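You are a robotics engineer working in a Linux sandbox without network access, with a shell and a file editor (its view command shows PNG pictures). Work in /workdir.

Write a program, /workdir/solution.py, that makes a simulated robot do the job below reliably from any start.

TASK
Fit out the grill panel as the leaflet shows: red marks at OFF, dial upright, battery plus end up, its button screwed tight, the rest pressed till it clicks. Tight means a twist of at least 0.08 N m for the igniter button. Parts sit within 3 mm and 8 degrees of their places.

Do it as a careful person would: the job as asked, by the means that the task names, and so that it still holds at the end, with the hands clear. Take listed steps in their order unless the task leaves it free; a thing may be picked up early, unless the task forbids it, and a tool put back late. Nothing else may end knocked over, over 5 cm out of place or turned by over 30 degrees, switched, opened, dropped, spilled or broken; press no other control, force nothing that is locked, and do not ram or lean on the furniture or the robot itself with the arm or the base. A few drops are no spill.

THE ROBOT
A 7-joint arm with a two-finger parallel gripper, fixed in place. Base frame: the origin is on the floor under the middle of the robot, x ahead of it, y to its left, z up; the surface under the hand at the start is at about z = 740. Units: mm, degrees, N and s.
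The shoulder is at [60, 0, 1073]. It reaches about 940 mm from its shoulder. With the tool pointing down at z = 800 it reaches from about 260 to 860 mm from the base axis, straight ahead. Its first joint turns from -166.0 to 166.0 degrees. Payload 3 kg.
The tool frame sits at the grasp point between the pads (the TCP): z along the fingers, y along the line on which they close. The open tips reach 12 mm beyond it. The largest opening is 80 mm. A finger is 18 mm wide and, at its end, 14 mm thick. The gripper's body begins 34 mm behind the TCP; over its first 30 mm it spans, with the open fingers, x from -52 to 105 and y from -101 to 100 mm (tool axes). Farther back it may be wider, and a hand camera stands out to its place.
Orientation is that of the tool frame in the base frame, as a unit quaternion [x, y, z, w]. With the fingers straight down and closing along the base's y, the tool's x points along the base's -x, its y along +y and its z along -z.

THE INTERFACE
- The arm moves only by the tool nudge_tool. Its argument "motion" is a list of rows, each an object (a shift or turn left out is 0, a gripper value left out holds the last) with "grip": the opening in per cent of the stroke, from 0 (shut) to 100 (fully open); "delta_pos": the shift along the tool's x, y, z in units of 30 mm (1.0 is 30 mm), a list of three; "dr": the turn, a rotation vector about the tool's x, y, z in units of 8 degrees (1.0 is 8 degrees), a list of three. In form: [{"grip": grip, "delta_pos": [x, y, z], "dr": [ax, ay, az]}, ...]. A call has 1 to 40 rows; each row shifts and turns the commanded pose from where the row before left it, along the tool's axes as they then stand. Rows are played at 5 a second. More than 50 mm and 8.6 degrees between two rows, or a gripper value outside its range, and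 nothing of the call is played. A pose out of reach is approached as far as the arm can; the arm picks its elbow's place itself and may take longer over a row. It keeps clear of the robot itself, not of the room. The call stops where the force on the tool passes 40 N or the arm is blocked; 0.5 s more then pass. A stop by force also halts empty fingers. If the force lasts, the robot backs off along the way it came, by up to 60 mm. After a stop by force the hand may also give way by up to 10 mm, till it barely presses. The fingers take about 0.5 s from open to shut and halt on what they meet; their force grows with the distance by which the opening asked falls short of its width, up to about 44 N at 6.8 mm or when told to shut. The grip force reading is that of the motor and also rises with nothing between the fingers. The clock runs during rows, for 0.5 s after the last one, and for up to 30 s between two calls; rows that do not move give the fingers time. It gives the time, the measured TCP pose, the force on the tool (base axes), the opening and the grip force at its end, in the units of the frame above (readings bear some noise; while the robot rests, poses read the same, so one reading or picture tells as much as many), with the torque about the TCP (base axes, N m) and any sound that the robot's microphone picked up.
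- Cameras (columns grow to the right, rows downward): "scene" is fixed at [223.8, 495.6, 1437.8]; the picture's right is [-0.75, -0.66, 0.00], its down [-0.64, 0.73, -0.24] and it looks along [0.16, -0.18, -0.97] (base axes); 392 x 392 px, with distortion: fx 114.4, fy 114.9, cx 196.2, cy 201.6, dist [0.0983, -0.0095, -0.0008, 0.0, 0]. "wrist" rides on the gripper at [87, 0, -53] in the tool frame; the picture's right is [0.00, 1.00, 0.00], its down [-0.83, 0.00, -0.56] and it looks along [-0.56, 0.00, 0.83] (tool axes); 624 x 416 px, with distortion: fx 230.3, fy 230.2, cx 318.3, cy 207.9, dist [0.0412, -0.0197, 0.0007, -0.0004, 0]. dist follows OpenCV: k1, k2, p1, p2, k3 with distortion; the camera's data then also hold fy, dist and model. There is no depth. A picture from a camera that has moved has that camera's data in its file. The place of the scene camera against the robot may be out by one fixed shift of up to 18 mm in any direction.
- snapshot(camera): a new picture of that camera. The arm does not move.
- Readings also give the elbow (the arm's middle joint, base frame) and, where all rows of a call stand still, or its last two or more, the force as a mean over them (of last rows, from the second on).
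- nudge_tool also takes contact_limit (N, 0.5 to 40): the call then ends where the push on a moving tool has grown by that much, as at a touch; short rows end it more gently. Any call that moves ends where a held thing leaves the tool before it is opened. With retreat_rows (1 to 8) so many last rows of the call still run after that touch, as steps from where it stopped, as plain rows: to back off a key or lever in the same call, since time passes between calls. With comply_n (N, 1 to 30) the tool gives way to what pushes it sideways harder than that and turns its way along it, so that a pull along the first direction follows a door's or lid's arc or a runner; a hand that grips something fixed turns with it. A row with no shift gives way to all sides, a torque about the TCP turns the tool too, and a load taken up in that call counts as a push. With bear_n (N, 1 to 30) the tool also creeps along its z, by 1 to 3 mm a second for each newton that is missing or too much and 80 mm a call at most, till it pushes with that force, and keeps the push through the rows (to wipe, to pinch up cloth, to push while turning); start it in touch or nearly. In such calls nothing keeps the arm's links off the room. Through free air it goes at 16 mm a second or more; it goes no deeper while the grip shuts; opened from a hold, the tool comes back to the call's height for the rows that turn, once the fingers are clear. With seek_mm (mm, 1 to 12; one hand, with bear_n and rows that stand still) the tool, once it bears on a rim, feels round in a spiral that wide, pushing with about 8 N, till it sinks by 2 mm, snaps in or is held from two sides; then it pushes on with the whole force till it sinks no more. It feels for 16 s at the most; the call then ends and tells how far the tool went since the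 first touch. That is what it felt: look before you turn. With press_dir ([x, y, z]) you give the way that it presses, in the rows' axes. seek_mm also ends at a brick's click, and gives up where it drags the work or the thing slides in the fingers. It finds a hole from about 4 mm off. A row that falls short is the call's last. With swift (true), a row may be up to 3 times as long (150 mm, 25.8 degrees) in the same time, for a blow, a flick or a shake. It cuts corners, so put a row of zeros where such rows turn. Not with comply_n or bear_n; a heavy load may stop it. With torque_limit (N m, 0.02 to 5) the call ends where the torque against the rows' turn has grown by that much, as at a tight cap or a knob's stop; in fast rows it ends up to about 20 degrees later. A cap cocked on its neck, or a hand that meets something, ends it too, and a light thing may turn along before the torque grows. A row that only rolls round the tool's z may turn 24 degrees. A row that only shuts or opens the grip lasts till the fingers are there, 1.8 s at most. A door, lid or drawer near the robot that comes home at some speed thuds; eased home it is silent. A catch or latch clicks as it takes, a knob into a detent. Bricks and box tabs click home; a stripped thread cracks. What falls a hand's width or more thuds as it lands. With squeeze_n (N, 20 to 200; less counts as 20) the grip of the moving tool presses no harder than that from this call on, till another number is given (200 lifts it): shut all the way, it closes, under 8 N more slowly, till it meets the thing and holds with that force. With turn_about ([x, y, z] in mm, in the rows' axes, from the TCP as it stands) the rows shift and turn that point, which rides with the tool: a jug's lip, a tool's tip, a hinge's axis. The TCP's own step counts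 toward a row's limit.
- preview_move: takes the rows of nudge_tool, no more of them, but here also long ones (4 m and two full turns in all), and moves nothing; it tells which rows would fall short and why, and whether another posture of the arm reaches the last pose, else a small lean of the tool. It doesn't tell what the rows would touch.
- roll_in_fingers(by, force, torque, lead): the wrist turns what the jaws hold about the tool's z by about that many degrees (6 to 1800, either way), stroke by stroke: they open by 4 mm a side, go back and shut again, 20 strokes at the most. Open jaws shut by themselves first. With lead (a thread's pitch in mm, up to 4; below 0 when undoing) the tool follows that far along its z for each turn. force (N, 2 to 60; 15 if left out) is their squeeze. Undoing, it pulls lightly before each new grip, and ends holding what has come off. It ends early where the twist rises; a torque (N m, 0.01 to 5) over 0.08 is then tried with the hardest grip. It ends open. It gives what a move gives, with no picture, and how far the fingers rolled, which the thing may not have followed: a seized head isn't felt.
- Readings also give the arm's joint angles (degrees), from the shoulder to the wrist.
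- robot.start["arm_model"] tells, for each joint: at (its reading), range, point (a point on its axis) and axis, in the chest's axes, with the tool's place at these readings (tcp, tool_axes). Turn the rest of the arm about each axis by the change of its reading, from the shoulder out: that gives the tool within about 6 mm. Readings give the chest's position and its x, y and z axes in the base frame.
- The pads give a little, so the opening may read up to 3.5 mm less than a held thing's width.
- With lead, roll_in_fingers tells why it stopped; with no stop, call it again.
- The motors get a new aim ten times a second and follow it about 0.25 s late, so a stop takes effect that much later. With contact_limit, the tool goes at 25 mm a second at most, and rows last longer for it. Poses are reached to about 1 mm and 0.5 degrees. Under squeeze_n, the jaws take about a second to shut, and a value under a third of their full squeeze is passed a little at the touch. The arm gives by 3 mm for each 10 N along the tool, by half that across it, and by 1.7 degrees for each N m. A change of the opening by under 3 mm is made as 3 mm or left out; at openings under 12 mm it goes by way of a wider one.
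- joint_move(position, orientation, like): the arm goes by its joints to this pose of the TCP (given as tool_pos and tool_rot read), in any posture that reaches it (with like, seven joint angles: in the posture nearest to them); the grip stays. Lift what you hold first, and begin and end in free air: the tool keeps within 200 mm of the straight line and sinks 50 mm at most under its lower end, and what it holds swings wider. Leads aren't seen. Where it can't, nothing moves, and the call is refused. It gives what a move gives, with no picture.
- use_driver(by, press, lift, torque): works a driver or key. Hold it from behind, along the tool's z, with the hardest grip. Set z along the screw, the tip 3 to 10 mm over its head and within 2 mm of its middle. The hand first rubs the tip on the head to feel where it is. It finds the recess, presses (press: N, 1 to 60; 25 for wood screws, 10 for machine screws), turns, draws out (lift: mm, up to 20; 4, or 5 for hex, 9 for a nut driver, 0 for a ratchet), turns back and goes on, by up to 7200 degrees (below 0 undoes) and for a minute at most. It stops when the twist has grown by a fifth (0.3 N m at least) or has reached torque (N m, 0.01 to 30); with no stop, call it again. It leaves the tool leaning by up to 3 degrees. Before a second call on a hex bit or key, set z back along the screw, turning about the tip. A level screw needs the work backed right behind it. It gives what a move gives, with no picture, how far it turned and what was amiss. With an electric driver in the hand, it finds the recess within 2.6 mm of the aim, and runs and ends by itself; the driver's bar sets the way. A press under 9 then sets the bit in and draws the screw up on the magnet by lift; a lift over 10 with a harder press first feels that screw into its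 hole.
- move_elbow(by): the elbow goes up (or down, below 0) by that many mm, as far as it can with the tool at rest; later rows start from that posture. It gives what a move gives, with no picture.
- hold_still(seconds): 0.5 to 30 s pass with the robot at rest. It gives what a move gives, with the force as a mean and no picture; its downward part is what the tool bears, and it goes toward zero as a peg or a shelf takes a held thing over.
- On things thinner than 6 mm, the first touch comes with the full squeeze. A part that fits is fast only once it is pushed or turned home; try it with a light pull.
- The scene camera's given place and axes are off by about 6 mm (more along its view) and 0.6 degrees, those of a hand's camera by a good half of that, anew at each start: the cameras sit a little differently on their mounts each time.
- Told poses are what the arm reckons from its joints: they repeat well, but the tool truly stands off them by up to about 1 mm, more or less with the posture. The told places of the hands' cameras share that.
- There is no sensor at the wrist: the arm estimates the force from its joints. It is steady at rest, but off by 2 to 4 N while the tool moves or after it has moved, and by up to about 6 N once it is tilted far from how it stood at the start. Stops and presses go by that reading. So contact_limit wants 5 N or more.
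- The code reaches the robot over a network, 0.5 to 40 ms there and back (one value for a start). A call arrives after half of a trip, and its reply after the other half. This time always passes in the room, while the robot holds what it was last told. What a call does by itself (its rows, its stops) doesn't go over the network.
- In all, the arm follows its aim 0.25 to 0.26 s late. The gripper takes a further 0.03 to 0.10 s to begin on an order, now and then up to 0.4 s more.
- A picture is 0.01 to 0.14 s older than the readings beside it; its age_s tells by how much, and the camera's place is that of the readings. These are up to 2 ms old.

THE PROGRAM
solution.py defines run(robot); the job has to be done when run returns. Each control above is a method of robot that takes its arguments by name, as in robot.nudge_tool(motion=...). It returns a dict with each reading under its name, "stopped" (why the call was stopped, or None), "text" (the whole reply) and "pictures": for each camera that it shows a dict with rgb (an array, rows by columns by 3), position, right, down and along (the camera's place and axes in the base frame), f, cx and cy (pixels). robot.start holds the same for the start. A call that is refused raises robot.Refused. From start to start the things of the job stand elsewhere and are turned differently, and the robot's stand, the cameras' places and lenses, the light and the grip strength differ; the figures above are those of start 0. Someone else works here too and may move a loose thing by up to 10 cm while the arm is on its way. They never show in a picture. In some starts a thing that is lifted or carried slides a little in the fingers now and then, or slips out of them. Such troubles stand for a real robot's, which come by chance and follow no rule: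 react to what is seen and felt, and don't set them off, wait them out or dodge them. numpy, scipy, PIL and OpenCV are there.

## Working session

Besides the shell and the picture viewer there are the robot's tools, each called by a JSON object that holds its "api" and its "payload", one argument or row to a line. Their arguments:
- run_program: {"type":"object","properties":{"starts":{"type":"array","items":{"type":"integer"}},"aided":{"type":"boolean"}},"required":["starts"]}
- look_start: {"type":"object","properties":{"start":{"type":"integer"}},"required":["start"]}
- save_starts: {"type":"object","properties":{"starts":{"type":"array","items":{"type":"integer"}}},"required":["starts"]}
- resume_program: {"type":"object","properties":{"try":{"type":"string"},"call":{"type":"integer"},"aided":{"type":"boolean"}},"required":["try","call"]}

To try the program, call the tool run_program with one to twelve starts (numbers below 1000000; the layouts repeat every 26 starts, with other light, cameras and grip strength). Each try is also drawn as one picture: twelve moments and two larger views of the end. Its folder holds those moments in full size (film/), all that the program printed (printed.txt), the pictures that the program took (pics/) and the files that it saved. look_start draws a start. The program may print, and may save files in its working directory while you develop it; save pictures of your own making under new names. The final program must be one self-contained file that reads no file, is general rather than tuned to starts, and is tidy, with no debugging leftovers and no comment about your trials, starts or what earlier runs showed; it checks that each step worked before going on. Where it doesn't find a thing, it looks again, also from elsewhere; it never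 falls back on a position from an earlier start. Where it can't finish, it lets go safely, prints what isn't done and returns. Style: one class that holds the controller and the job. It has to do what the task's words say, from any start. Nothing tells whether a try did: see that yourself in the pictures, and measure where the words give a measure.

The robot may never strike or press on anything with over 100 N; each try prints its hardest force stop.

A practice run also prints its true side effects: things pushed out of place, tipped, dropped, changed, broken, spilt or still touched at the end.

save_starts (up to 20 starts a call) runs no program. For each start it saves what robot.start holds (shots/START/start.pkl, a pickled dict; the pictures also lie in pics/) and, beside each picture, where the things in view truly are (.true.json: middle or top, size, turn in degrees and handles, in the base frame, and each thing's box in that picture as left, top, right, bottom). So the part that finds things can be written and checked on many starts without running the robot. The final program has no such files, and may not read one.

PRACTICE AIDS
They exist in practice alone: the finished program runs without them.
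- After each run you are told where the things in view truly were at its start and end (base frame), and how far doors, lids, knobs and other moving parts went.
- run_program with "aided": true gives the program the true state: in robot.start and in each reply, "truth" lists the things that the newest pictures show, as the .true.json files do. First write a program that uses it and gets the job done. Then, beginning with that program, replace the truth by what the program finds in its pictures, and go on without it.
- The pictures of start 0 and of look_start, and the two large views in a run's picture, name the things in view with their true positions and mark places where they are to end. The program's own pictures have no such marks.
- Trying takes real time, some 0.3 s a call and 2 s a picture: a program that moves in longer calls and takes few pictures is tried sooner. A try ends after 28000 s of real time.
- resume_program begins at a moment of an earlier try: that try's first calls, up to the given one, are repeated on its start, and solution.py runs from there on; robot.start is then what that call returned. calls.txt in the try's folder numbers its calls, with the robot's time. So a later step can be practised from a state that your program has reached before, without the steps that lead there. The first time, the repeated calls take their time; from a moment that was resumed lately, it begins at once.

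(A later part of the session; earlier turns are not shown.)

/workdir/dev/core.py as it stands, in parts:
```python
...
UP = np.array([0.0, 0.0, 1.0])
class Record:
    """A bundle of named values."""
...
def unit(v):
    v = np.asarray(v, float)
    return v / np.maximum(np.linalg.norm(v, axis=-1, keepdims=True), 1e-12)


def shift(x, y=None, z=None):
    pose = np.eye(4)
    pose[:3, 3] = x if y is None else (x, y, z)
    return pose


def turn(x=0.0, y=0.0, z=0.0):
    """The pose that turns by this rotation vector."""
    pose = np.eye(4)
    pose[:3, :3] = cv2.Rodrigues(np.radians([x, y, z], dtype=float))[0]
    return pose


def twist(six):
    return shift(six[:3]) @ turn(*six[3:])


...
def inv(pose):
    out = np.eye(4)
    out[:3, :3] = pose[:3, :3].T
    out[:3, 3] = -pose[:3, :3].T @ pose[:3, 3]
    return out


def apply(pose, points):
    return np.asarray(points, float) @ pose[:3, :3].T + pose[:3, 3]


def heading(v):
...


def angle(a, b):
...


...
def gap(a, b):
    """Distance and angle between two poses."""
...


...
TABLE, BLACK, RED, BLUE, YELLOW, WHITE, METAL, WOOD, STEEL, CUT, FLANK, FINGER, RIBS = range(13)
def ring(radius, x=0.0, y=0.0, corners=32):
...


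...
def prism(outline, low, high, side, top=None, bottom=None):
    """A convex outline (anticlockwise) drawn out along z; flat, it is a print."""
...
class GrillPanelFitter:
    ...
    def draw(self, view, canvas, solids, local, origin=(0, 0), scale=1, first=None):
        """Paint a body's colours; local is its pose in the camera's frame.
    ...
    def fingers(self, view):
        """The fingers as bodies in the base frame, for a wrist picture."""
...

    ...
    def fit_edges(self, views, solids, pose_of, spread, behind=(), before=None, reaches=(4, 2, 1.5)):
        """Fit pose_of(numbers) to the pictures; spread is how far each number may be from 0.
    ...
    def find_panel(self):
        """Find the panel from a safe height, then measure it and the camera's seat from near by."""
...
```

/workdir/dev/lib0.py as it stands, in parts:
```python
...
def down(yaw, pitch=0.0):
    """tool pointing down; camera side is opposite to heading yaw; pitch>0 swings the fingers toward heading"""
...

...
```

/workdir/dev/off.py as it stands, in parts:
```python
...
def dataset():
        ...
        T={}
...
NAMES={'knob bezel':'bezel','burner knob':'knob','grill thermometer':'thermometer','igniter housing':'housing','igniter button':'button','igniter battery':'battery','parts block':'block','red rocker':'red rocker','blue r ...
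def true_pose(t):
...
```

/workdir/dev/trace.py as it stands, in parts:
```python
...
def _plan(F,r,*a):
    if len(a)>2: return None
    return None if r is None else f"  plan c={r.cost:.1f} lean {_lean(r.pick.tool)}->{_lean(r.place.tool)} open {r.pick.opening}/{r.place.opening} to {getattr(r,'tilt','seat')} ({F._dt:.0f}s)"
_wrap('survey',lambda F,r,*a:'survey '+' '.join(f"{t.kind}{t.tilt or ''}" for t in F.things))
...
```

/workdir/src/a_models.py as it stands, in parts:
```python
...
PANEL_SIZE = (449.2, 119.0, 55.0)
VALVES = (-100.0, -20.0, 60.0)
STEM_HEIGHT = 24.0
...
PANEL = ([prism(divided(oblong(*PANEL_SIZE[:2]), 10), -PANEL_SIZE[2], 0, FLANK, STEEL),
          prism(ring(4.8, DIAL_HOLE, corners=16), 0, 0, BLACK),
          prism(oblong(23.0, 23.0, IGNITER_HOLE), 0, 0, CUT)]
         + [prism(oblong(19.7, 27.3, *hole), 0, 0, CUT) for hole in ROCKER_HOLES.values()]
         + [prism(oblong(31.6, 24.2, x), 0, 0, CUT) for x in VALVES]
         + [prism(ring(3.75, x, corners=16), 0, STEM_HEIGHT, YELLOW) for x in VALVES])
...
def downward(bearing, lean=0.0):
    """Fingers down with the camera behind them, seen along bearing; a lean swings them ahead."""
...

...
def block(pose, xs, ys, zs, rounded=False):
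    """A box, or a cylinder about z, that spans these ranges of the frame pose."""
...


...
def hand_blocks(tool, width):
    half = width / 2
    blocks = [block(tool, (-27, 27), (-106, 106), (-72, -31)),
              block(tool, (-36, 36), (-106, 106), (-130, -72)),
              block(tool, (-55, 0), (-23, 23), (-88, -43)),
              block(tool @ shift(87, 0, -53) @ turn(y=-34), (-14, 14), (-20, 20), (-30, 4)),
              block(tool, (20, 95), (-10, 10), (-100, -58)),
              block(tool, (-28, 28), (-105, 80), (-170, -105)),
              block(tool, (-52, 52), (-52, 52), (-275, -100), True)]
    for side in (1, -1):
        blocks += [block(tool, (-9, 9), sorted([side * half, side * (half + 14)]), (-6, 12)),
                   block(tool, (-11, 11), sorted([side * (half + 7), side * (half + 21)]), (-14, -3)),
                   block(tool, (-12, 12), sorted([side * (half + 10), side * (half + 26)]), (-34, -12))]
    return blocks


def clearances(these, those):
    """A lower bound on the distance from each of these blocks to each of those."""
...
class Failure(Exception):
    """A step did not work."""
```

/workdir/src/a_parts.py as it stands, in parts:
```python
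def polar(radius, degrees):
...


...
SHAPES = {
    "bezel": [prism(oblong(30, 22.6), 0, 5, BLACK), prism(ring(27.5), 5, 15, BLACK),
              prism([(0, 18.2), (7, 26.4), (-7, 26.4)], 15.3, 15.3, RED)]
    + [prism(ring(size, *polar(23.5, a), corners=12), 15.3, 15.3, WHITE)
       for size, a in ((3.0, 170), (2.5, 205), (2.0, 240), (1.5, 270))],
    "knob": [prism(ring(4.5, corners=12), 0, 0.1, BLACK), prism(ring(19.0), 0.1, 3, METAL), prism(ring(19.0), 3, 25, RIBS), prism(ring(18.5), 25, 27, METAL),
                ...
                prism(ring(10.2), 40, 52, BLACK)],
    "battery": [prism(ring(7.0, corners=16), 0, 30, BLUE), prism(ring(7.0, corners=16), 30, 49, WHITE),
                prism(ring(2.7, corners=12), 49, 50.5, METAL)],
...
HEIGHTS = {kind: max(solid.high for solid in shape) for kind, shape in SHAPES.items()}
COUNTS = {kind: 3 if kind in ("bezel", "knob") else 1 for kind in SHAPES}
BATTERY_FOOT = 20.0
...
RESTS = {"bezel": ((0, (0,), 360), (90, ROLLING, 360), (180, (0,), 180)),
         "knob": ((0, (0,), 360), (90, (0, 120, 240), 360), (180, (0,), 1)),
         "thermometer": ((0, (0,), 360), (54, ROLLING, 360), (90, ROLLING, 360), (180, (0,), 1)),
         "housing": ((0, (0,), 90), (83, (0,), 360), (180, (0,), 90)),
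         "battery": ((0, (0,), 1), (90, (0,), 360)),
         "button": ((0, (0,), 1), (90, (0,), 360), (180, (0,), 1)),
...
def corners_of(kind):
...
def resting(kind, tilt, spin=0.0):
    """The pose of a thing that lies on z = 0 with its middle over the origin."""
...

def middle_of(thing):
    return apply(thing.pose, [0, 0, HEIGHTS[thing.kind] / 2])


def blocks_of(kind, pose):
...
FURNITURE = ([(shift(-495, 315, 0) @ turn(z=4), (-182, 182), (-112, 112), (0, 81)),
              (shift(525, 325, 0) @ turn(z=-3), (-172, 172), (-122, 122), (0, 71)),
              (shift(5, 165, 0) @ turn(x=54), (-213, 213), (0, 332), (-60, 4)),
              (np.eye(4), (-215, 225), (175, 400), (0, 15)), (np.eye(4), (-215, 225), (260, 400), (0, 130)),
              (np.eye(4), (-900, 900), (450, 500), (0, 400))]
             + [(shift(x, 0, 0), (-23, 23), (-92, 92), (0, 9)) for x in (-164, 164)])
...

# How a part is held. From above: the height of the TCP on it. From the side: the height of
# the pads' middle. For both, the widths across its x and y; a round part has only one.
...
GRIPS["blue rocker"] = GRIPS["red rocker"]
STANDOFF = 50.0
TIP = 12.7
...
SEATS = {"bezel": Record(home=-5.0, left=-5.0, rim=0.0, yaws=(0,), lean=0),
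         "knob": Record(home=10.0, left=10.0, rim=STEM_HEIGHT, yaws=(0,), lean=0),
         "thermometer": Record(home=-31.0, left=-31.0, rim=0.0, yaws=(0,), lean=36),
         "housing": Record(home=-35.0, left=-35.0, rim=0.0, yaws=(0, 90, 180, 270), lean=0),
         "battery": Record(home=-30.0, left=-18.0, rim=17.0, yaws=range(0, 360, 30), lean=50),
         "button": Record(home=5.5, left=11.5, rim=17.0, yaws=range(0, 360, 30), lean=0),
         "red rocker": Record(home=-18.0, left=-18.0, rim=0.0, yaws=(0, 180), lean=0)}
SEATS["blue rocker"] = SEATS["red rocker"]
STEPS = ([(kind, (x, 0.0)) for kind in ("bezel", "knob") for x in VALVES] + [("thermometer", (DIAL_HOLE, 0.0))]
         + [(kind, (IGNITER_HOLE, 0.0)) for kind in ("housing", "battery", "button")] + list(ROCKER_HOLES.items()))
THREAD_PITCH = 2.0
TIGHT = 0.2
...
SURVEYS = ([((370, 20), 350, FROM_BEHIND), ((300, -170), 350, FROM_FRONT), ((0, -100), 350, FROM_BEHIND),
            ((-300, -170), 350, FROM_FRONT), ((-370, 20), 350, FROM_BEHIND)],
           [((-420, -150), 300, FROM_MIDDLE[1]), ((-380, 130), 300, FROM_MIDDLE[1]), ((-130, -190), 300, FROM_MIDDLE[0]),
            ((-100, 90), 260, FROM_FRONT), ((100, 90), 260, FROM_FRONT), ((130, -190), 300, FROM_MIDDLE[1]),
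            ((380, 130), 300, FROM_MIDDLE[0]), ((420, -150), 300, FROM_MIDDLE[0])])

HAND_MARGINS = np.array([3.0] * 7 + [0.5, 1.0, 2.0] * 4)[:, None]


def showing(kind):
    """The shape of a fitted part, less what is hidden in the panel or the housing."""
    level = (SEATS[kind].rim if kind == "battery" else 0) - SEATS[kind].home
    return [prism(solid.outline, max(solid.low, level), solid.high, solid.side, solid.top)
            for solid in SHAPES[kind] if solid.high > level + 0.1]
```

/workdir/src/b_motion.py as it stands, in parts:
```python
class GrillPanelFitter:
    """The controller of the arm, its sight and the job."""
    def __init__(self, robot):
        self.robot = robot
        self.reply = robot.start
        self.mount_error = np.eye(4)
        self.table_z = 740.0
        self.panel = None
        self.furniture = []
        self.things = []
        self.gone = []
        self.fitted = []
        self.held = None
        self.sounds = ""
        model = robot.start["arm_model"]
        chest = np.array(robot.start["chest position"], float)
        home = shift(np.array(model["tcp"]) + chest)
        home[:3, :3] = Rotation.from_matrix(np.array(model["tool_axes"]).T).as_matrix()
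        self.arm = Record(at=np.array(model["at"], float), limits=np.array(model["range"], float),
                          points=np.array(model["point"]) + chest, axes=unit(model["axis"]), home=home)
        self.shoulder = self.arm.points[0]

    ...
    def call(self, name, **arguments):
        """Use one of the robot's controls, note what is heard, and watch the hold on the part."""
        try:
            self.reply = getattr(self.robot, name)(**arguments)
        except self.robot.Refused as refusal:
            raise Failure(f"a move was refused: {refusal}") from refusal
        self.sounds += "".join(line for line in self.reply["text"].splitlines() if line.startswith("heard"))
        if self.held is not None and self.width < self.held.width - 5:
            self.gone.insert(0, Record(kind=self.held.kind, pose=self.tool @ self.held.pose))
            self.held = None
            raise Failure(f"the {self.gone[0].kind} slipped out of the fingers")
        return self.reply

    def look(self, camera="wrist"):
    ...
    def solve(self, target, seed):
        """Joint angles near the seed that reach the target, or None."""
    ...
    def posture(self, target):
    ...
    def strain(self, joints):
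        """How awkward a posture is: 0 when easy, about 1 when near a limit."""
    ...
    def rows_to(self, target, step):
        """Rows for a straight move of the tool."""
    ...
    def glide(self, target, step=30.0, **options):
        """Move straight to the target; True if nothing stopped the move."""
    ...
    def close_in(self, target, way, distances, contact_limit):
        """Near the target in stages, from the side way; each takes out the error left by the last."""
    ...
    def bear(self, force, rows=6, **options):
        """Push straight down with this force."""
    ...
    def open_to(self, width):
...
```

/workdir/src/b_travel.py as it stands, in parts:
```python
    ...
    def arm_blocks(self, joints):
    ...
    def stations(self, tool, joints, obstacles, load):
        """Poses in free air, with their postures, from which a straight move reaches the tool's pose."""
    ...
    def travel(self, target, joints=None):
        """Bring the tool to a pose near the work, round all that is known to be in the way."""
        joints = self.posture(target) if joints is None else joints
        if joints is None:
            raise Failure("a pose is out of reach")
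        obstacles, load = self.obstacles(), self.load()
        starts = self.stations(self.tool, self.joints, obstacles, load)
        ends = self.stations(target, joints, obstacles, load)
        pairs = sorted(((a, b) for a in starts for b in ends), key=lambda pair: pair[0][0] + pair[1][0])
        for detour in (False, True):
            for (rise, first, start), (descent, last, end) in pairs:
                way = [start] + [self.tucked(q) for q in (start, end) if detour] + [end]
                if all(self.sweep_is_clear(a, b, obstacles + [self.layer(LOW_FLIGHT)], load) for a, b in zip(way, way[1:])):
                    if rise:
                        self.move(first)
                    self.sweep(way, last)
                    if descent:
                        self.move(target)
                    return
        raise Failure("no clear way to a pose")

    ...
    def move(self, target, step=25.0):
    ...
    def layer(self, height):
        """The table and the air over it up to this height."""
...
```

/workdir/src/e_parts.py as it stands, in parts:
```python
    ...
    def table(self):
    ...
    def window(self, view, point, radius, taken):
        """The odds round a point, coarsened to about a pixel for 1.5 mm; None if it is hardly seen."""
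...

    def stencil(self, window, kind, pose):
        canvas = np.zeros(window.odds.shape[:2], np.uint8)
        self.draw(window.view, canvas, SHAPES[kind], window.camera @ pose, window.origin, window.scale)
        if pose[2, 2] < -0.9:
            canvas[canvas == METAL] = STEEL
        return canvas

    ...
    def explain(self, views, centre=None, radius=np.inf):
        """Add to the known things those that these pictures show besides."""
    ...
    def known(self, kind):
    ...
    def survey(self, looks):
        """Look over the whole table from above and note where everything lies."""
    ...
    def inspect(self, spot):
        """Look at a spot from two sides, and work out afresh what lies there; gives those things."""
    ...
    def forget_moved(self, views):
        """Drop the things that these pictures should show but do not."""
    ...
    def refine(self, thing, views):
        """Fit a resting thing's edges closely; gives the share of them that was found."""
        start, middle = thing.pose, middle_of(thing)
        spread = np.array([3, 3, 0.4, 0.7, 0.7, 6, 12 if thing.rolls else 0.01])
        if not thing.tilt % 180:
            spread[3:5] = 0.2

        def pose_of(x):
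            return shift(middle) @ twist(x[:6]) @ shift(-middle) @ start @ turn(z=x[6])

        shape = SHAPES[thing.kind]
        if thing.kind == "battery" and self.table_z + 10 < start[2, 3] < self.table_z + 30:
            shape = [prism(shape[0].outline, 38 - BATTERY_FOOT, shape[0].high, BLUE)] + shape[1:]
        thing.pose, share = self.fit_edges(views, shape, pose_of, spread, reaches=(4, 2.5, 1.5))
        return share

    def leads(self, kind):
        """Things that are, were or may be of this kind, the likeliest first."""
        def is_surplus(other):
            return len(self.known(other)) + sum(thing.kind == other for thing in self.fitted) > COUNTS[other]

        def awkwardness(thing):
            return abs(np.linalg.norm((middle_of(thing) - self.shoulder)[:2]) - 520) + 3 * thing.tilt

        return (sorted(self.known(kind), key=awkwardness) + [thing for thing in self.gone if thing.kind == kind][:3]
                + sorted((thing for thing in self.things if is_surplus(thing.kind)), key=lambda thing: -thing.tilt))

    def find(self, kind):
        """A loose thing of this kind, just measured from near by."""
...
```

```bash
cd /workdir && cp -r src /tmp/src_old && python3 - <<'E'
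import re
def sub(f,a,b,n=1):
    s=open(f).read(); assert s.count(a)>=1,(f,a); open(f,'w').write(s.replace(a,b) if n==0 else s.replace(a,b,n))
sub('src/a_models.py','(-106, 106), (-72, -31))','(-106, 106), (-72, -33.5))')
sub('src/a_models.py','(-14, 14), (-20, 20), (-30, 4))','(-14, 9.5), (-20, 20), (-30, 4))')
sub('src/a_parts.py','prism(ring(7.0, corners=16), 0, 30, BLUE), prism(ring(7.0, corners=16), 30, 49, WHITE)','prism(ring(7.0, corners=16), 0, 34, BLUE), prism(ring(7.0, corners=16), 34, 49, WHITE)')
s=open('src/a_parts.py').read()
i=s.index('# How a part is held.'); j=s.index('STANDOFF')
s=s[:i]+'''# How a part is held. From above: the heights of the TCP on it, the best first. From the side:
# the height of the pads' middle. For both, the widths across its x and y; a round part has one.
GRIPS = {"bezel": Record(above=(20.5, 23), above_widths=(55,), side=11, side_widths=(55,)),
         "knob": Record(above=(21, 26, 30), above_widths=(38,), side=16, side_widths=(38,)),
         "thermometer": Record(above=(47,), above_widths=(50,), side=40, side_widths=(50,)),
         "housing": Record(above=(53.5,), above_widths=(20,), side=22, side_widths=(22, 22)),
         "battery": Record(above=(51,), above_widths=(14,), side=45, side_widths=(14,)),
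         "button": Record(above=(19, 23, 26), above_widths=(28,), side=13, side_widths=(28,)),
         "red rocker": Record(above=(34.5,), above_widths=(18, 25), side=19.5, side_widths=(24, 31))}
GRIPS["blue rocker"] = GRIPS["red rocker"]
'''+s[j:]
s=s.replace('"red rocker": Record(home=-18.0, left=-18.0,','"red rocker": Record(home=-17.2, left=-17.2,')
s=s.replace('''def middle_of(thing):''','''def middle_of(thing):''')
i=s.index('def showing(kind)')
s=s[:i]+'''def shape_above(kind, level):
    """The shape of a part, less what is hidden below this level of its own."""
    return [prism(solid.outline, max(solid.low, level), solid.high, solid.side, solid.top)
            for solid in SHAPES[kind] if solid.high > level + 0.1]


FITTED_SHAPES = {kind: shape_above(kind, (seat.rim if kind == "battery" else 0) - seat.home)
                 for kind, seat in SEATS.items()}
BATTERY_IN_BLOCK = shape_above("battery", HEIGHTS["block"] - BATTERY_FOOT)
'''
open('src/a_parts.py','w').write(s)
sub('src/e_parts.py','''        shape = SHAPES[thing.kind]
        if thing.kind == "battery" and self.table_z + 10 < start[2, 3] < self.table_z + 30:
            shape = [prism(shape[0].outline, 38 - BATTERY_FOOT, shape[0].high, BLUE)] + shape[1:]
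        thing.pose, share = self.fit_edges(views, shape, pose_of, spread, reaches=(4, 2.5, 1.5))
        return share
''','''        thing.pose, _ = self.fit_edges(views, self.shape_of(thing.kind, start), pose_of, spread, reaches=(4, 2.5, 1.5))
''')
sub('src/e_parts.py','''"""Fit a resting thing's edges closely; gives the share of them that was found."""''','''"""Fit a resting thing's edges closely."""''')
sub('src/e_parts.py','''    def stencil(self, window, kind, pose):
        canvas = np.zeros(window.odds.shape[:2], np.uint8)
        self.draw(window.view, canvas, SHAPES[kind],''','''    def shape_of(self, kind, pose):
        """What shows of a loose thing."""
        in_block = kind == "battery" and pose[2, 2] > 0.9 and abs(pose[2, 3] - self.table_z - BATTERY_FOOT) < 10
        return BATTERY_IN_BLOCK if in_block else SHAPES[kind]

    def stencil(self, window, kind, pose):
        canvas = np.zeros(window.odds.shape[:2], np.uint8)
        self.draw(window.view, canvas, self.shape_of(kind, pose),''')
sub('src/b_travel.py','''        starts = self.stations(self.tool, self.joints, obstacles, load)
''','''        starts = self.stations(self.tool, self.joints, obstacles, load)
        for _ in range(3):
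            if not starts:
                self.glide(shift(0, 0, 35) @ self.tool, 5, contact_limit=20)
                starts = self.stations(self.tool, self.joints, obstacles, load)
''')
sub('src/b_motion.py','''            self.gone.insert(0, Record(kind=self.held.kind, pose=self.tool @ self.held.pose))
            self.held = None
            raise Failure(f"the {self.gone[0].kind} slipped out of the fingers")''','''            self.dropped, self.held = Record(kind=self.held.kind, pose=self.tool @ self.held.pose), None
            raise Failure(f"the {self.dropped.kind} slipped out of the fingers")''')
sub('src/b_motion.py','''        self.held = None
        self.sounds = ""''','''        self.held = None
        self.dropped = None
        self.sounds = ""''')
E
cat > src/f_grasp.py <<'E'
    # ------------------------------------------------------ planning grasps

    @staticmethod
    def grasp(kind, centre, closing, approach, width, cost=0.0):
        """A pose of the tool in the part's frame, with the width between the pads and the part's widest."""
        pose = shift(centre)
        pose[:3, :3] = np.c_[np.cross(closing, approach), closing, approach]
        return Record(pose=pose, width=width, span=np.ptp(corners_of(kind) @ closing), cost=cost)

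    @staticmethod
    def closings(widths):
        """Level lines along which the fingers can close on an upright part, with its widths."""
        step = 15 if len(widths) == 1 else 90
        return [(np.r_[polar(1, a), 0], widths[a // 90 % len(widths)]) for a in range(0, 360, step)]

    def grasps_from_above(self, thing):
        grip = GRIPS[thing.kind]
        return [self.grasp(thing.kind, UP * height, closing, -UP, width, (height - grip.above[0]) / 4)
                for closing, width in self.closings(grip.above_widths) for height in grip.above]

    def leaning_grasps(self, thing, lift=0.0):
        """Grasps that close along a level line and lean about it."""
        grip, up = GRIPS[thing.kind], thing.pose[2, :3]
        if thing.tilt % 180:
            level = unit(np.cross(UP, up))
            across = int(abs(level[1]) > abs(level[0])) % len(grip.side_widths)
            if len(grip.side_widths) > 1:
                level = np.eye(3)[across]
            closings, leans = [(level * sign, grip.side_widths[across]) for sign in (1, -1)], range(-57, 58, 3)
        else:
            closings, leans = self.closings(grip.side_widths), (0, -12, 12, -23, 23, -32, 32, -40, 40, -47, 47)
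        found = []
        for closing, width in closings:
            for lean in leans:
                approach = turn(*closing * lean)[:3, :3] @ -unit(up - closing * (up @ closing))
                found.append(self.grasp(thing.kind, UP * grip.side - (3 + lift) * approach, closing, approach, width))
        return found

    def level_under(self, point):
        x, y, _ = apply(inv(self.panel), point)
        return self.panel[2, 3] if abs(x) < PANEL_SIZE[0] / 2 and abs(y) < PANEL_SIZE[1] / 2 else self.table_z

    def raised(self, grasp, pose):
        """The grasp moved up so that the finger tips stay off what the part rests on."""
        tool = pose @ grasp.pose
        lowest = apply(tool, [[9, 0, 12], [-9, 0, 12]])[:, 2].min()
        lift = max(0.0, self.level_under(tool[:3, 3]) + 2.0 - lowest)
        return Record(pose=shift(pose[2, :3] * lift) @ grasp.pose, width=grasp.width, span=grasp.span, cost=grasp.cost)

    def access(self, pose, grasp, obstacles):
        """Cost, opening and posture for taking or leaving a part at a pose; None if it cannot be done."""
        tool = pose @ grasp.pose

        def spare(opening):
            room = clearances(hand_blocks(tool, opening), obstacles) - HAND_MARGINS
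            room[FINGER_BLOCKS, 0] += 8 * (room[FINGER_BLOCKS, 0] > 0)
            return room

        shut = spare(grasp.width).min()
        if shut < 0:
            return None
        for play in (11, 7, 4):
            opening = min(80, grasp.span + 2 * play)
            wide = spare(opening)[FINGER_BLOCKS].min()
            if wide > (1.5 if play > 4 else 0):
                break
        else:
            return None
        if min(self.room(tool @ shift(0, 0, -STANDOFF * share), obstacles, opening) for share in (0.3, 0.6, 1)) < 3:
            return None
        joints = self.posture(tool)
        if joints is None or clearances(self.arm_blocks(joints), obstacles).min() < 8:
            return None
        if any(self.solve(near, joints) is None for near in (tool @ shift(0, 0, -STANDOFF), shift(0, 0, 35) @ tool)):
            return None
        cost = self.strain(joints) + (11 - play) / 10 + 2.5 / (min(shut, wide) + 2)
        return Record(cost=cost, opening=opening, joints=joints, tool=tool)

    def plans(self, thing, grasps, goals, enough=6):
        """Ways to take the thing and bring it to one of goals(grasp), the best first."""
        obstacles = self.obstacles(without=thing)
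        picks = []
        for grasp in grasps:
            grasp = self.raised(grasp, thing.pose)
            options = goals(grasp)
            pick = self.access(thing.pose, grasp, obstacles) if options else None
            if pick is not None:
                leans = np.array([angle((pose @ grasp.pose)[:3, 2], -UP) for pose in (thing.pose, options[0].pose)])
                picks.append((grasp.cost + pick.cost + options[0].cost + ((leans / 50) ** 2).sum(), grasp, options))
        plans = []
        for cost, grasp, options in sorted(picks, key=lambda pick: pick[0]):
            found = len(plans)
            for goal in options:
                final = self.raised(grasp, goal.pose)
                x, _, z = apply(inv(final.pose), UP * GRIPS[thing.kind].side)
                if final.pose[2, 2] > -0.999 and (abs(x) > 7.5 or z > 10.5):
                    continue
                place = self.access(goal.pose, final, obstacles)
                pick = place and self.access(thing.pose, final, obstacles)
                if pick:
                    plans.append(Record(cost=cost + place.cost + goal.cost - options[0].cost,
                                        grasp=final, pick=pick, place=place, goal=goal))
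                if len(plans) > found + 5:
                    break
            enough -= len(plans) > found
            if not enough:
                break
        return sorted(plans, key=lambda plan: plan.cost)

    def room_at(self, spots, thing):
        """How far from these spots on the table the nearest other thing is."""
        return clearances([block(shift(spot), (-1, 1), (-1, 1), (2, 10)) for spot in spots],
                          self.obstacles(without=thing)[1:]).min(1)

    def free_spots(self, thing):
        """Places on the table with room all round, within easy reach."""
        spots = apply(self.table, [(x, y, 0) for x in range(-480, 481, 30) for y in range(-260, -119, 28)])
        reach, room = np.linalg.norm((spots - self.shoulder)[:, :2], axis=1), self.room_at(spots, thing)
        merit = (np.minimum(room, 120) - 0.4 * np.maximum(np.abs(reach - 500) - 60, 0)
                 - 0.04 * np.linalg.norm(spots - middle_of(thing), axis=1))
        chosen = []
        for k in np.argsort(-merit):
            if room[k] > 45 and len(chosen) < 4 and all(np.linalg.norm(spots[k] - spot) > 70 for spot in chosen):
                chosen.append(spots[k])
        return chosen

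    def laid_down(self, thing, tilt, spots):
        """Goals for a grasp: the part turned about the line of the fingers to this tilt, on these spots.

        Where the hand would have to lean too far, the part is left a little short and settles by itself.
        """
        def goals(grasp):
            level = heading(grasp.pose[:3, 1])
            for short in (0, 4, 8, 12) if thing.kind != "battery" else (0, 3):
                spin, held = min(((spin, resting(thing.kind, tilt + short * np.sign(thing.tilt - tilt), spin))
                                  for spin in (90 - level, -90 - level)), key=lambda way: (way[1] @ grasp.pose)[2, 2])
                tool = shift(0, 0, self.table_z) @ held @ grasp.pose
                tool[2, 3] = max(tool[2, 3], self.table_z + 17)
                if clearances(hand_blocks(tool, 0)[:FINGER_BLOCKS.start], [self.layer(0)]).min() > 4 and tool[2, 2] < -0.5:
                    break
            else:
                return []
            facing = heading(np.cross(tool[:3, 1], UP))
            frames = [shift(spot) @ turn(z=heading(spot - self.shoulder) + by - facing)
                      for spot in spots for by in (0, 45, -45, 90, -90, 135, -135, 180)]
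            settled = resting(thing.kind, tilt, spin)
            return [Record(pose=frame @ held, settled=frame @ settled, tilt=tilt, cost=(short / 7) ** 2) for frame in frames]
        return goals

    def plan_fitting(self, thing, seats):
        """The best way to bring the thing straight to one of its seats, or None."""
        most = SEATS[thing.kind].lean
        plans = self.plans(thing, self.grasps_from_above(thing), lambda grasp: seats) if thing.tilt < 1 else []
        if most and not plans:
            grasps = [grasp for grasp in self.leaning_grasps(thing) if angle(grasp.pose[:3, 2], -UP) < most]
            plans = self.plans(thing, grasps, lambda grasp: seats)
        return plans[0] if plans else None

    def plan_staging(self, thing, seats, ahead=2):
        """The best way to set the thing down so that it can be fitted from there, in a move or two."""
        spots, now = self.free_spots(thing), (thing.pose, thing.tilt)
        tilts = [tilt for tilt, _, _ in RESTS[thing.kind] if thing.tilt - 100 < tilt < thing.tilt - 10
                 and (thing.kind, tilt) != ("thermometer", 0) or tilt == thing.tilt and ahead == 2]
        if (thing.kind, thing.tilt) == ("thermometer", 0):
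            tilts = [54]
        for tilt, lift in [(tilt, 0) for tilt in tilts] + [(thing.tilt, 7)] * (thing.tilt in tilts):
            tried = []
            for plan in self.plans(thing, self.leaning_grasps(thing, lift), self.laid_down(thing, tilt, spots), enough=4):
                if len(tried) < 6 and all(gap(plan.goal.settled, pose)[1] > 30 for pose in tried):
                    tried.append(plan.goal.settled)
                    thing.pose, thing.tilt = plan.goal.settled, tilt
                    useful = not tilt or self.plan_fitting(thing, seats) or ahead and self.plan_staging(thing, seats, ahead - 1)
                    thing.pose, thing.tilt = now
                    if useful:
                        return plan
        return None

    # --------------------------------------------------- taking and leaving

    def pick(self, thing, plan):
        """Take the thing as planned, after a last look, and lift it."""
        self.open_to(plan.pick.opening)
        back = plan.pick.tool @ shift(0, 0, -STANDOFF)
        self.travel(back, self.solve(back, plan.pick.joints))
        view = self.look()
        self.forget_moved([view])
        self.explain([view], middle_of(thing), 110)
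        before = thing.pose
        if thing in self.things:
            self.refine(thing, [view])
        if thing not in self.things or gap(before, thing.pose)[0] > 4:
            raise Failure(f"the {thing.kind} is no longer where it was")
        tool = thing.pose @ plan.grasp.pose
        if self.room(tool, self.obstacles(without=thing)[1:]) < -1:
            raise Failure(f"something has come too near the {thing.kind}")
        if not self.close_in(tool, -tool[:3, 2], (22, 8, 0), 10):
            self.move(back)
            raise Failure(f"the fingers met something on the way to the {thing.kind}")
        pose = inv(self.tool) @ thing.pose
        self.open_to(0)
        if abs(self.width + 1 - plan.grasp.width) > 3.5:
            self.open_to(plan.pick.opening)
            self.move(back)
            raise Failure(f"the {thing.kind} was missed")
        self.things.remove(thing)
        off = apply(pose, UP * GRIPS[thing.kind].side)[1]
        origin = Record(pose=thing.pose, settled=thing.pose, tilt=thing.tilt)
        self.held = Record(kind=thing.kind, pose=shift(0, -off, 0) @ pose, width=self.width,
                           way_back=Record(goal=origin, place=plan.pick))
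        self.move(shift(0, 0, 35) @ self.tool, 8)

    def holding_at(self, pose):
        """The tool's pose that has the held part at this pose."""
        return pose @ inv(self.held.pose)

    def carry(self, pose, joints):
        tool = self.holding_at(pose)
        self.travel(tool, self.solve(tool, joints))

    def let_go(self, opening):
        """Open the fingers and draw them back."""
        self.held = None
        self.open_to(opening)
        self.glide(self.tool @ shift(0, 0, -STANDOFF), 5, contact_limit=12)

    def set_down(self, plan):
        """Put the held part on the table as planned."""
        goal = plan.goal
        self.carry(shift(0, 0, 35) @ goal.pose, plan.place.joints)
        self.close_in(self.holding_at(goal.pose), UP, (12, -6), 6)
        self.things.append(Record(kind=self.held.kind, pose=goal.settled, tilt=goal.tilt, rolls=False, score=0.0))
        self.let_go(plan.place.opening)

    def reach_top(self, thing, top):
        """Bring the shut finger tips down on a point of a thing; gives the pose at which they should touch."""
        obstacles = self.obstacles(without=thing)
        tools = [shift(top + UP * TIP) @ downward(bearing, lean) for lean in (0, 12, -12, 24) for bearing in range(0, 360, 30)]
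        for tool in sorted(tools, key=lambda tool: gap(tool, self.tool)[1] + 50 * angle(tool[:3, 2], -UP)):
            above = shift(0, 0, 35) @ tool
            joints = self.posture(above) if self.room(tool, obstacles, 0) > 3 else None
            if joints is not None and self.solve(tool, joints) is not None:
                self.open_to(0)
                self.travel(above, joints)
                self.close_in(tool, UP, (10, -8), 6)
                return tool
        raise Failure(f"the {thing.kind} cannot be reached")

    def drag_free(self, thing):
        """Slide a thing that cannot be gripped toward open room, with the finger tips on top of it."""
        middle = middle_of(thing)
        top = apply(thing.pose, corners_of(thing.kind))[:, 2].max()
        self.reach_top(thing, np.r_[middle[:2], top])
        obstacles, best = self.obstacles(without=thing)[1:], (-np.inf, None)
        for bearing in range(0, 360, 20):
            step = np.r_[polar(50, bearing), 0]
            ways = [shift(step * share + UP) for share in (0.3, 0.6, 1)]
            room = [min(self.room(way @ self.tool, obstacles, 0), clearances(blocks_of(thing.kind, way @ thing.pose), obstacles).min())
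                    for way in ways]
            score = (10 * min(min(room), 0) + min(self.room_at([(middle + step) * [1, 1, 0] + UP * self.table_z], thing)[0], 70)
                     - 0.3 * abs(np.linalg.norm((middle + step - self.shoulder)[:2]) - 520))
            best = max(best, (score, step), key=lambda pair: pair[0])
        self.bear(6)
        self.call("nudge_tool", motion=self.rows_to(shift(best[1]) @ self.tool, 4), bear_n=6,
                  press_dir=(-self.tool[2, :3]).tolist())
        thing.pose = shift(best[1]) @ thing.pose
        self.move(shift(0, 0, 35) @ self.tool, 8)

E
cat > src/g_job.py <<'E'
    # ------------------------------------------------------------- fitting

    def mounted(self):
        """The panel and what is fitted to it, as bodies, the lowest first."""
        return [(PANEL, self.panel)] + [(FITTED_SHAPES[thing.kind], thing.pose) for thing in self.fitted]

    def measure_held(self, view, sure_of_height):
        """Fit the held part's place between the pads, which it may have slid in."""
        held, shape = view.tool @ self.held.pose, SHAPES[self.held.kind]
        pads = shift(apply(view.tool, [0, 0, 3])) @ turn(z=heading(view.tool[:3, 1]) - 90)
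        spin = 6.0 if len(GRIPS[self.held.kind].above_widths) == 1 else 0.3

        def pose_of(x):
            return pads @ twist(x[:6]) @ inv(pads) @ held @ turn(z=x[6])

        tight, loose = (self.fit_edges([view], shape, pose_of, np.array([side, 0.3, height, 0.2, pitch, 0.01, spin]),
                                       self.mounted(), reaches=reaches)
                        for side, height, pitch, reaches in ((0.15, 0.03, 0.1, (4, 2, 1.5)),
                                                             (3.0, 0.03 if sure_of_height else 1.0, 2.0, (12, 7, 4, 2, 1.5))))
        pose, _ = loose if loose[1] > tight[1] + (0.05 if sure_of_height else 0.25) else tight
        self.held.pose = inv(view.tool) @ pose
        return tight, loose

    def panel_error(self, view):
        """How far the panel stands from where the arm, in this posture, reckons it."""
        hiding = self.mounted()[1:] + [(PANEL[-len(VALVES):], self.panel)]
        hiding += [(SHAPES[self.held.kind], view.tool @ self.held.pose)] + self.fingers(view)
        pose, _ = self.fit_edges([view], PANEL[:-len(VALVES)], lambda x: shift(x) @ self.panel, np.array([0.2, 0.2, 0.1]),
                                 before=hiding, reaches=(3, 1.5))
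        return pose @ inv(self.panel)

    def height_over(self, seat):
        return (self.tool @ self.held.pose)[2, 3] - seat[2, 3]

    def lower_into(self, seat, rim, width):
        """Lower the held part, feeling for the way wherever it is stopped; True once it is down."""
        depth = 0 if self.held.kind == "battery" else -4
        self.close_in(self.holding_at(seat), UP, (rim + 13, rim + 7, rim + 2.5, depth), 8)
        for _ in range(3):
            met = self.height_over(seat)
            if met < 3:
                return True
            self.bear(12, seek_mm=width)
            if "snap" in self.sounds or self.height_over(seat) < 3:
                return True
            if self.height_over(seat) > met - 1.8:
                break
            self.glide(shift(0, 0, depth - self.height_over(seat)) @ self.tool, 4, contact_limit=8)
        return False

    def enter(self, plan):
        """Bring the held part into its place, as far as it goes under a light push."""
        kind = self.held.kind
        rim = SEATS[kind].rim - SEATS[kind].left
        hover = shift(0, 0, rim + (32 if kind == "bezel" else 22))
        self.carry(hover @ plan.goal.pose, plan.place.joints)
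        sure_of_height = False
        for attempt, yaw in enumerate((0, 0, 3, -3)):
            view = self.look()
            self.measure_held(view, sure_of_height)
            seat = self.panel_error(view) @ plan.goal.pose @ turn(z=yaw)
            self.glide(hover @ self.holding_at(seat), 8)
            if self.lower_into(seat, rim, 3 + min(attempt, 2)):
                return
            self.bear(4)
            met = self.height_over(seat)
            sure_of_height = abs(met - rim) < 4
            if sure_of_height:
                self.held.pose = inv(self.tool) @ shift(0, 0, rim - met) @ self.tool @ self.held.pose
            self.move(shift(0, 0, hover[2, 3] - self.height_over(seat)) @ self.tool, 8)
        raise Failure(f"the {kind} did not go into its place")

    def press(self):
        """Push down, harder and harder, till a click is heard or the push is ample."""
        for force in (15, 23, 30):
            self.bear(force, 8)
        self.bear(6)

    def press_with_tips(self, thing):
        """Press on top of a fitted part with the finger tips; gives how far its top stands too high."""
        tool = self.reach_top(thing, apply(thing.pose, [0, 0, HEIGHTS[thing.kind]]))
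        self.press()
        height = self.tool[2, 3] - tool[2, 3]
        self.move(shift(0, 0, STANDOFF) @ tool)
        return height

    def screw(self):
        """Screw the held button down till it is tight, and see that the housing stays home."""
        self.held = None
        self.tighten(1440)
        self.open_to(0)
        self.press()
        self.tighten(90)
        self.move(self.tool @ shift(0, 0, -STANDOFF), 12)

    def tighten(self, by):
        for _ in range(2):
            self.call("roll_in_fingers", by=by, force=20, torque=TIGHT, lead=THREAD_PITCH)
            if "twist" in (self.reply["stopped"] or ""):
                return
        raise Failure("the button does not come tight")

    def check(self, thing):
        """Look at a fitted part; gives its pose as seen and the share of its edges that was found."""
        view, seat = self.look(), thing.pose
        behind = [(shape, pose) for shape, pose in self.mounted() if pose is not seat]
        return self.fit_edges([view], FITTED_SHAPES[thing.kind], lambda x: seat @ twist(x),
                              np.array([0.2, 0.2, 2, 0.3, 0.3, 8]), behind, reaches=(7, 4, 2, 1.5))

    def fit(self, thing, plan):
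        """Take a part, put it in and make it fast."""
        kind = thing.kind
        self.pick(thing, plan)
        self.sounds = ""
        self.enter(plan)
        fitted = Record(kind=kind, pose=plan.goal.pose @ shift(0, 0, SEATS[kind].home - SEATS[kind].left))
        if kind == "button":
            self.screw()
        else:
            if kind != "battery":
                self.press()
            self.let_go(plan.place.opening)
        self.fitted.append(fitted)
        pose, share = self.check(fitted)
        if kind not in ("bezel", "button", "battery") and "snap" not in self.sounds:
            self.press_with_tips(fitted)

    # ------------------------------------------------------------- the job

    def missing(self, kind):
        return COUNTS[kind] - sum(thing.kind == kind for thing in self.things + self.fitted)

    def recover(self):
        """After a mishap: put back what is held, and see where a dropped part has gone."""
        if self.held is not None:
            self.set_down(self.held.way_back)
        if self.dropped is not None:
            dropped, self.dropped = self.dropped, None
            spot = middle_of(dropped)
            self.inspect(np.r_[spot[:2], self.level_under(spot) + 15])
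            for looks in SURVEYS:
                if self.missing(dropped.kind) > 0:
                    self.survey(looks)

    def do_step(self, kind, place):
        """Fit one part, turning it over first where that is needed; gives what stopped that, if anything."""
        seats = [Record(pose=self.panel @ shift(*place, SEATS[kind].left) @ turn(z=yaw), cost=0.0) for yaw in SEATS[kind].yaws]
        trouble = "it could not be brought into a good grip"
        for _ in range(10):
            try:
                self.recover()
                thing = self.find(kind)
                if thing is None:
                    return "it was not found"
                plan = self.plan_fitting(thing, seats)
                if plan is not None:
                    self.fit(thing, plan)
                    return None
                plan = self.plan_staging(thing, seats)
                if plan is None:
                    self.drag_free(thing)
                else:
                    self.pick(thing, plan)
                    self.set_down(plan)
            except Failure as failure:
                trouble = self.note(failure)
        return trouble

    def note(self, failure):
        return str(failure)

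    def run(self):
        self.find_panel()
        self.survey(SURVEYS[0])
        undone = []
        for kind, place in STEPS:
            trouble = "the part under it is not fitted" if place in undone else self.do_step(kind, place)
            if trouble:
                undone.append(place)
                print(f"Not done: the {kind}: {trouble}")


def run(robot):
    GrillPanelFitter(robot).run()
E
python3 - <<'E'
s=open('/workdir/src/a_parts.py').read()
s=s.replace("HAND_MARGINS = np.array([3.0] * 7 + [0.5, 1.0, 2.0] * 4)[:, None]","FINGER_BLOCKS = slice(7, 13)\nHAND_MARGINS = np.array([3.0] * 7 + [0.5, 1.0, 2.0] * 2)[:, None]")
open('/workdir/src/a_parts.py','w').write(s)
s=open('/workdir/src/e_parts.py').read()
s=s.replace("""            return abs(np.linalg.norm((middle_of(thing) - self.shoulder)[:2]) - 520) + 3 * thing.tilt
""","""            on_panel = self.level_under(middle_of(thing)) > self.table_z + 1
            return abs(np.linalg.norm((middle_of(thing) - self.shoulder)[:2]) - 520) + 3 * thing.tilt - 2000 * on_panel
""")
s=s.replace("""        def is_surplus(other):
            return len(self.known(other)) + sum(thing.kind == other for thing in self.fitted) > COUNTS[other]

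""","").replace("if is_surplus(thing.kind))","if self.missing(thing.kind) < 0)")
open('/workdir/src/e_parts.py','w').write(s)
s=open('/workdir/dev/trace.py').read()
s=s.replace("{getattr(r,'tilt','seat')}","{getattr(r.goal,'tilt','seat')}")
open('/workdir/dev/trace.py','w').write(s)
E
dev/build.sh dev/dbg.py dev/trace.py
cat > dev/tplan.py <<'E'
exec(open('/workdir/dev/off.py').read())
import copy
def world(r,F,V,T):
    F.reply=dict(grip_width=80); F.table_z=F.table[2,3]
    F.furniture=([block(F.table@pose,*ranges) for pose,*ranges in FURNITURE]+[block(F.panel,(-225,225),(-60,60),(-PANEL_SIZE[2],0))]+[block(F.panel,(x-4,x+4),(-4,4),(0,STEM_HEIGHT),True) for x in VALVES])
    for t in T:
        if t['name'] in NAMES:
            k=NAMES[t['name']]; tl=min([a for a,_,_ in RESTS[k]],key=lambda a:abs(a-t['tilt']))
            F.things.append(Record(kind=k,pose=true_pose(t),tilt=tl,rolls=False,score=1))
def solve_part(F,th,place):
    kind=th.kind; out=[]
    seats=[Record(pose=F.panel@shift(*place,SEATS[kind].left)@turn(z=yaw),cost=0.0) for yaw in SEATS[kind].yaws]
    for _ in range(5):
        p=F.plan_fitting(th,seats); L=lambda t:round(angle(t[:3,2],-UP))
        if p:
            out.append(f"fit{L(p.pick.tool)}>{L(p.place.tool)}" if L(p.pick.tool) or p.cost>2 else ''); F.things.remove(th); F.fitted.append(Record(kind=kind,pose=p.goal.pose)); return out
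        p=F.plan_staging(th,seats)
        if not p: out.append('NONE'); F.things.remove(th); return out
        out.append(f"{th.tilt}>{p.goal.tilt}({L(p.pick.tool)}>{L(p.place.tool)} s{round(7*p.goal.cost**.5)})"); th.pose,th.tilt=p.goal.settled,p.goal.tilt
    out.append('LOOP'); return out
if __name__=='__main__':
  for r,F,V,T in dataset():
    if len(sys.argv)>1 and r[-2:] not in sys.argv: continue
    world(r,F,V,T); msg=[]; t0=time.time()
    for kind,place in STEPS:
        L=F.leads(kind)
        if not L: continue
        o=' '.join(solve_part(F,L[0],place)).strip()
        if o: msg.append(kind+': '+o)
    print(r[-2:],f'{time.time()-t0:.0f}s',' | '.join(msg),flush=True)
E
export OMP_NUM_THREADS=1 OPENBLAS_NUM_THREADS=1; (python3 dev/tplan.py 27 30 32 34 35 23 > /tmp/p1.txt 2>&1 &) ; python3 dev/tplan.py 39 41 44 47 50; sleep 20; cat /tmp/p1.txt
```

```text
39 29s knob: fit0>0 | knob: 0>0(23>23 s0) | housing: 83>83(45>45 s0) 83>0(27>52 s4) | red rocker: 81>81(18>18 s0) 81>0(27>50 s4) | blue rocker: 81>0(27>50 s4)
41 27s thermometer: NONE | housing: 83>0(45>34 s4) | battery: 0>0(12>12 s0) | red rocker: 81>0(15>54 s12) | blue rocker: NONE
44 25s thermometer: 90>54(6>42 s0) fit39>15 | housing: 83>0(27>52 s4) | red rocker: 81>81(18>18 s0) 81>0(45>32 s4) | blue rocker: 81>0(30>51 s0)
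47 22s knob: fit0>0 | thermometer: NONE | housing: 83>83(6>6 s0) 83>0(27>52 s4) | red rocker: 81>0(45>32 s4) | blue rocker: NONE
50 30s knob: fit0>0 | housing: 83>0(27>52 s4) | battery: 0>0(12>12 s0) | red rocker: 81>0(45>32 s4) | blue rocker: 81>0(33>48 s0)
27 22s knob: fit0>0 | housing: 83>83(6>6 s0) 83>0(45>34 s4) | red rocker: NONE | blue rocker: NONE
30 47s bezel: 0>0(23>23 s0) | knob: fit0>0 | knob: fit0>0 | thermometer: 180>180(0>0 s0) 180>90(47>39 s4) 90>54(15>21 s0) fit21>33 | housing: NONE | red rocker: 81>0(45>32 s4) | blue rocker: 81>0(45>32 s4)
32 22s red rocker: 81>0(27>50 s4) | blue rocker: 81>81(15>15 s0) 81>0(45>32 s4)
34 29s housing: 83>0(27>52 s4) | battery: 0>0(23>23 s0) | red rocker: 81>0(27>50 s4) | blue rocker: 81>0(27>50 s4)
35 20s thermometer: NONE | housing: 83>0(45>34 s4) | red rocker: 81>81(6>6 s0) 81>0(27>50 s4) | blue rocker: 81>0(27>50 s4)
```

```bash
cd /workdir && cat > /tmp/n.py <<'E'
__name__='x'
exec(open('/workdir/dev/tplan.py').read())
want={'41':['thermometer','blue rocker'],'47':['thermometer','blue rocker'],'27':['red rocker','blue rocker'],'30':['housing'],'35':['thermometer']}
for r,F,V,T in dataset():
    if r[-2:] not in want: continue
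    world(r,F,V,T)
    for k in want[r[-2:]]:
        th=F.known(k)[0]; m=middle_of(th)
        print('==',r[-2:],k,th.tilt,'panel',apply(inv(F.panel),m).round(),'axis in panel',round(heading(inv(F.panel)[:3,:3]@th.pose[:3,2])),'r',round(np.linalg.norm((m-F.shoulder)[:2])),'h',round(m[2]-F.table_z,1),'low',round(apply(th.pose,corners_of(k))[:,2].min()-F.table_z,1))
        print('   near',[(t.kind,(apply(inv(F.panel),middle_of(t))-apply(inv(F.panel),m)).round()[:2]) for t in F.things if t is not th and np.linalg.norm(middle_of(t)-m)<120])
        obs=F.obstacles(without=th); o=[]
        for g in F.leaning_grasps(th)[:39:3]:
            g=F.raised(g,th.pose); tool=th.pose@g.pose
            c=clearances(hand_blocks(tool,g.span+8),obs)-HAND_MARGINS; i,j=np.unravel_index(c.argmin(),c.shape); a=F.access(th.pose,g,obs)
            o.append(f"{round(angle(tool[:3,2],-UP))}:{HB[i]}/{j}/{c.min():.0f}{'*' if a else ''}")
        print('  ',' '.join(o))
E
OMP_NUM_THREADS=1 python3 /tmp/n.py
```

```text
== 27 red rocker 81 panel [ 29. -95. -44.] axis in panel -172 r 423 h 11.0 low -0.7
   near []
   57:body/9/-46 48:body/9/-39 39:body/9/-32 30:body/9/-26 21:body/9/-20 12:body/9/-15 3:root/9/-13 6:root/9/-13 15:body/9/-17 24:body/9/-22 33:body/9/-28 42:body/9/-34 51:body/9/-41
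== 27 blue rocker 81 panel [278. -28. -44.] axis in panel -85 r 590 h 11.0 low -0.7
   near [('housing', array([-48., -86.])), ('button', array([85., 28.]))]
   57:cam/0/-41 48:cam/0/-25 39:body/9/-12 30:body/9/-13 21:body/9/-13 12:body/9/-13 3:body/9/-11 6:body/9/-13 15:body/9/-17 24:body/9/-22 33:body/9/-28 42:body/9/-34 51:body/9/-41
== 30 housing 83 panel [ 116. -104.  -41.] axis in panel -127 r 537 h 14.0 low -0.2
   near [('blue rocker', array([ 36., -97.])), ('red rocker', array([-61., -58.]))]
   57:cam/0/-41 48:cam/0/-25 39:body/9/-14 30:body/9/-15 21:body/9/-15 12:body/9/-13 3:body/9/-9 6:body/9/-11 15:body/9/-16 24:bump/9/-24 33:bump/9/-35 42:bump/9/-46 51:bump/9/-57
== 35 thermometer 54 panel [297. 139. -41.] axis in panel -33 r 776 h 14.0 low -1.2
   near [('battery', array([ 62., -27.])), ('block', array([ 25., -39.]))]
   57:cam/0/-31 48:tip/45/-27 39:tip/45/-27 30:tip/45/-27 21:tip/45/-26 12:tip/45/-25 3:tip/45/-24 6:tip/45/-24 15:tip/45/-26 24:tip/45/-26 33:tip/45/-27 42:tip/45/-27 51:tip/45/-27
== 41 thermometer 90 panel [311. 180. -30.] axis in panel -2 r 832 h 25.0 low -0.1
   near [('battery', array([ 64., -63.])), ('block', array([ 24., -59.]))]
   57:body/2/-52 48:body/2/-45 39:body/2/-38 30:body/2/-31 21:body/2/-25 12:body/2/-19 3:body/2/-14 6:tip/45/-11 15:tip/45/-12 24:mid/45/-13 33:mid/45/-15 42:cable/3/-27 51:cable/3/-43
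== 41 blue rocker 81 panel [278.   7. -44.] axis in panel -103 r 668 h 11.0 low -0.7
   near [('red rocker', array([  7., -87.]))]
   57:body/9/-46 48:body/9/-39 39:body/9/-32 30:body/9/-26 21:body/9/-20 12:body/9/-15 3:body/9/-11 6:body/9/-13 15:body/9/-17 24:body/9/-22 33:body/9/-24 42:body/9/-26 51:body/9/-26
== 47 thermometer 54 panel [328. 139. -41.] axis in panel -123 r 814 h 14.0 low -1.2
   near [('block', array([ 62., -65.]))]
   57:cam/0/-31 48:tip/45/-26 39:tip/45/-26 30:tip/45/-25 21:tip/45/-25 12:tip/45/-24 3:tip/45/-23 6:tip/45/-23 15:tip/45/-24 24:tip/45/-25 33:tip/45/-26 42:tip/45/-26 51:tip/45/-26
== 47 blue rocker 81 panel [145. -96. -44.] axis in panel -21 r 528 h 11.0 low -0.7
   near [('red rocker', array([105., -37.]))]
   57:cam/0/-41 48:body/9/-36 39:body/9/-32 30:body/9/-26 21:body/9/-20 12:body/9/-15 3:body/9/-11 6:root/9/-13 15:body/9/-17 24:body/9/-22 33:body/9/-28 42:body/9/-34 51:body/9/-41
```

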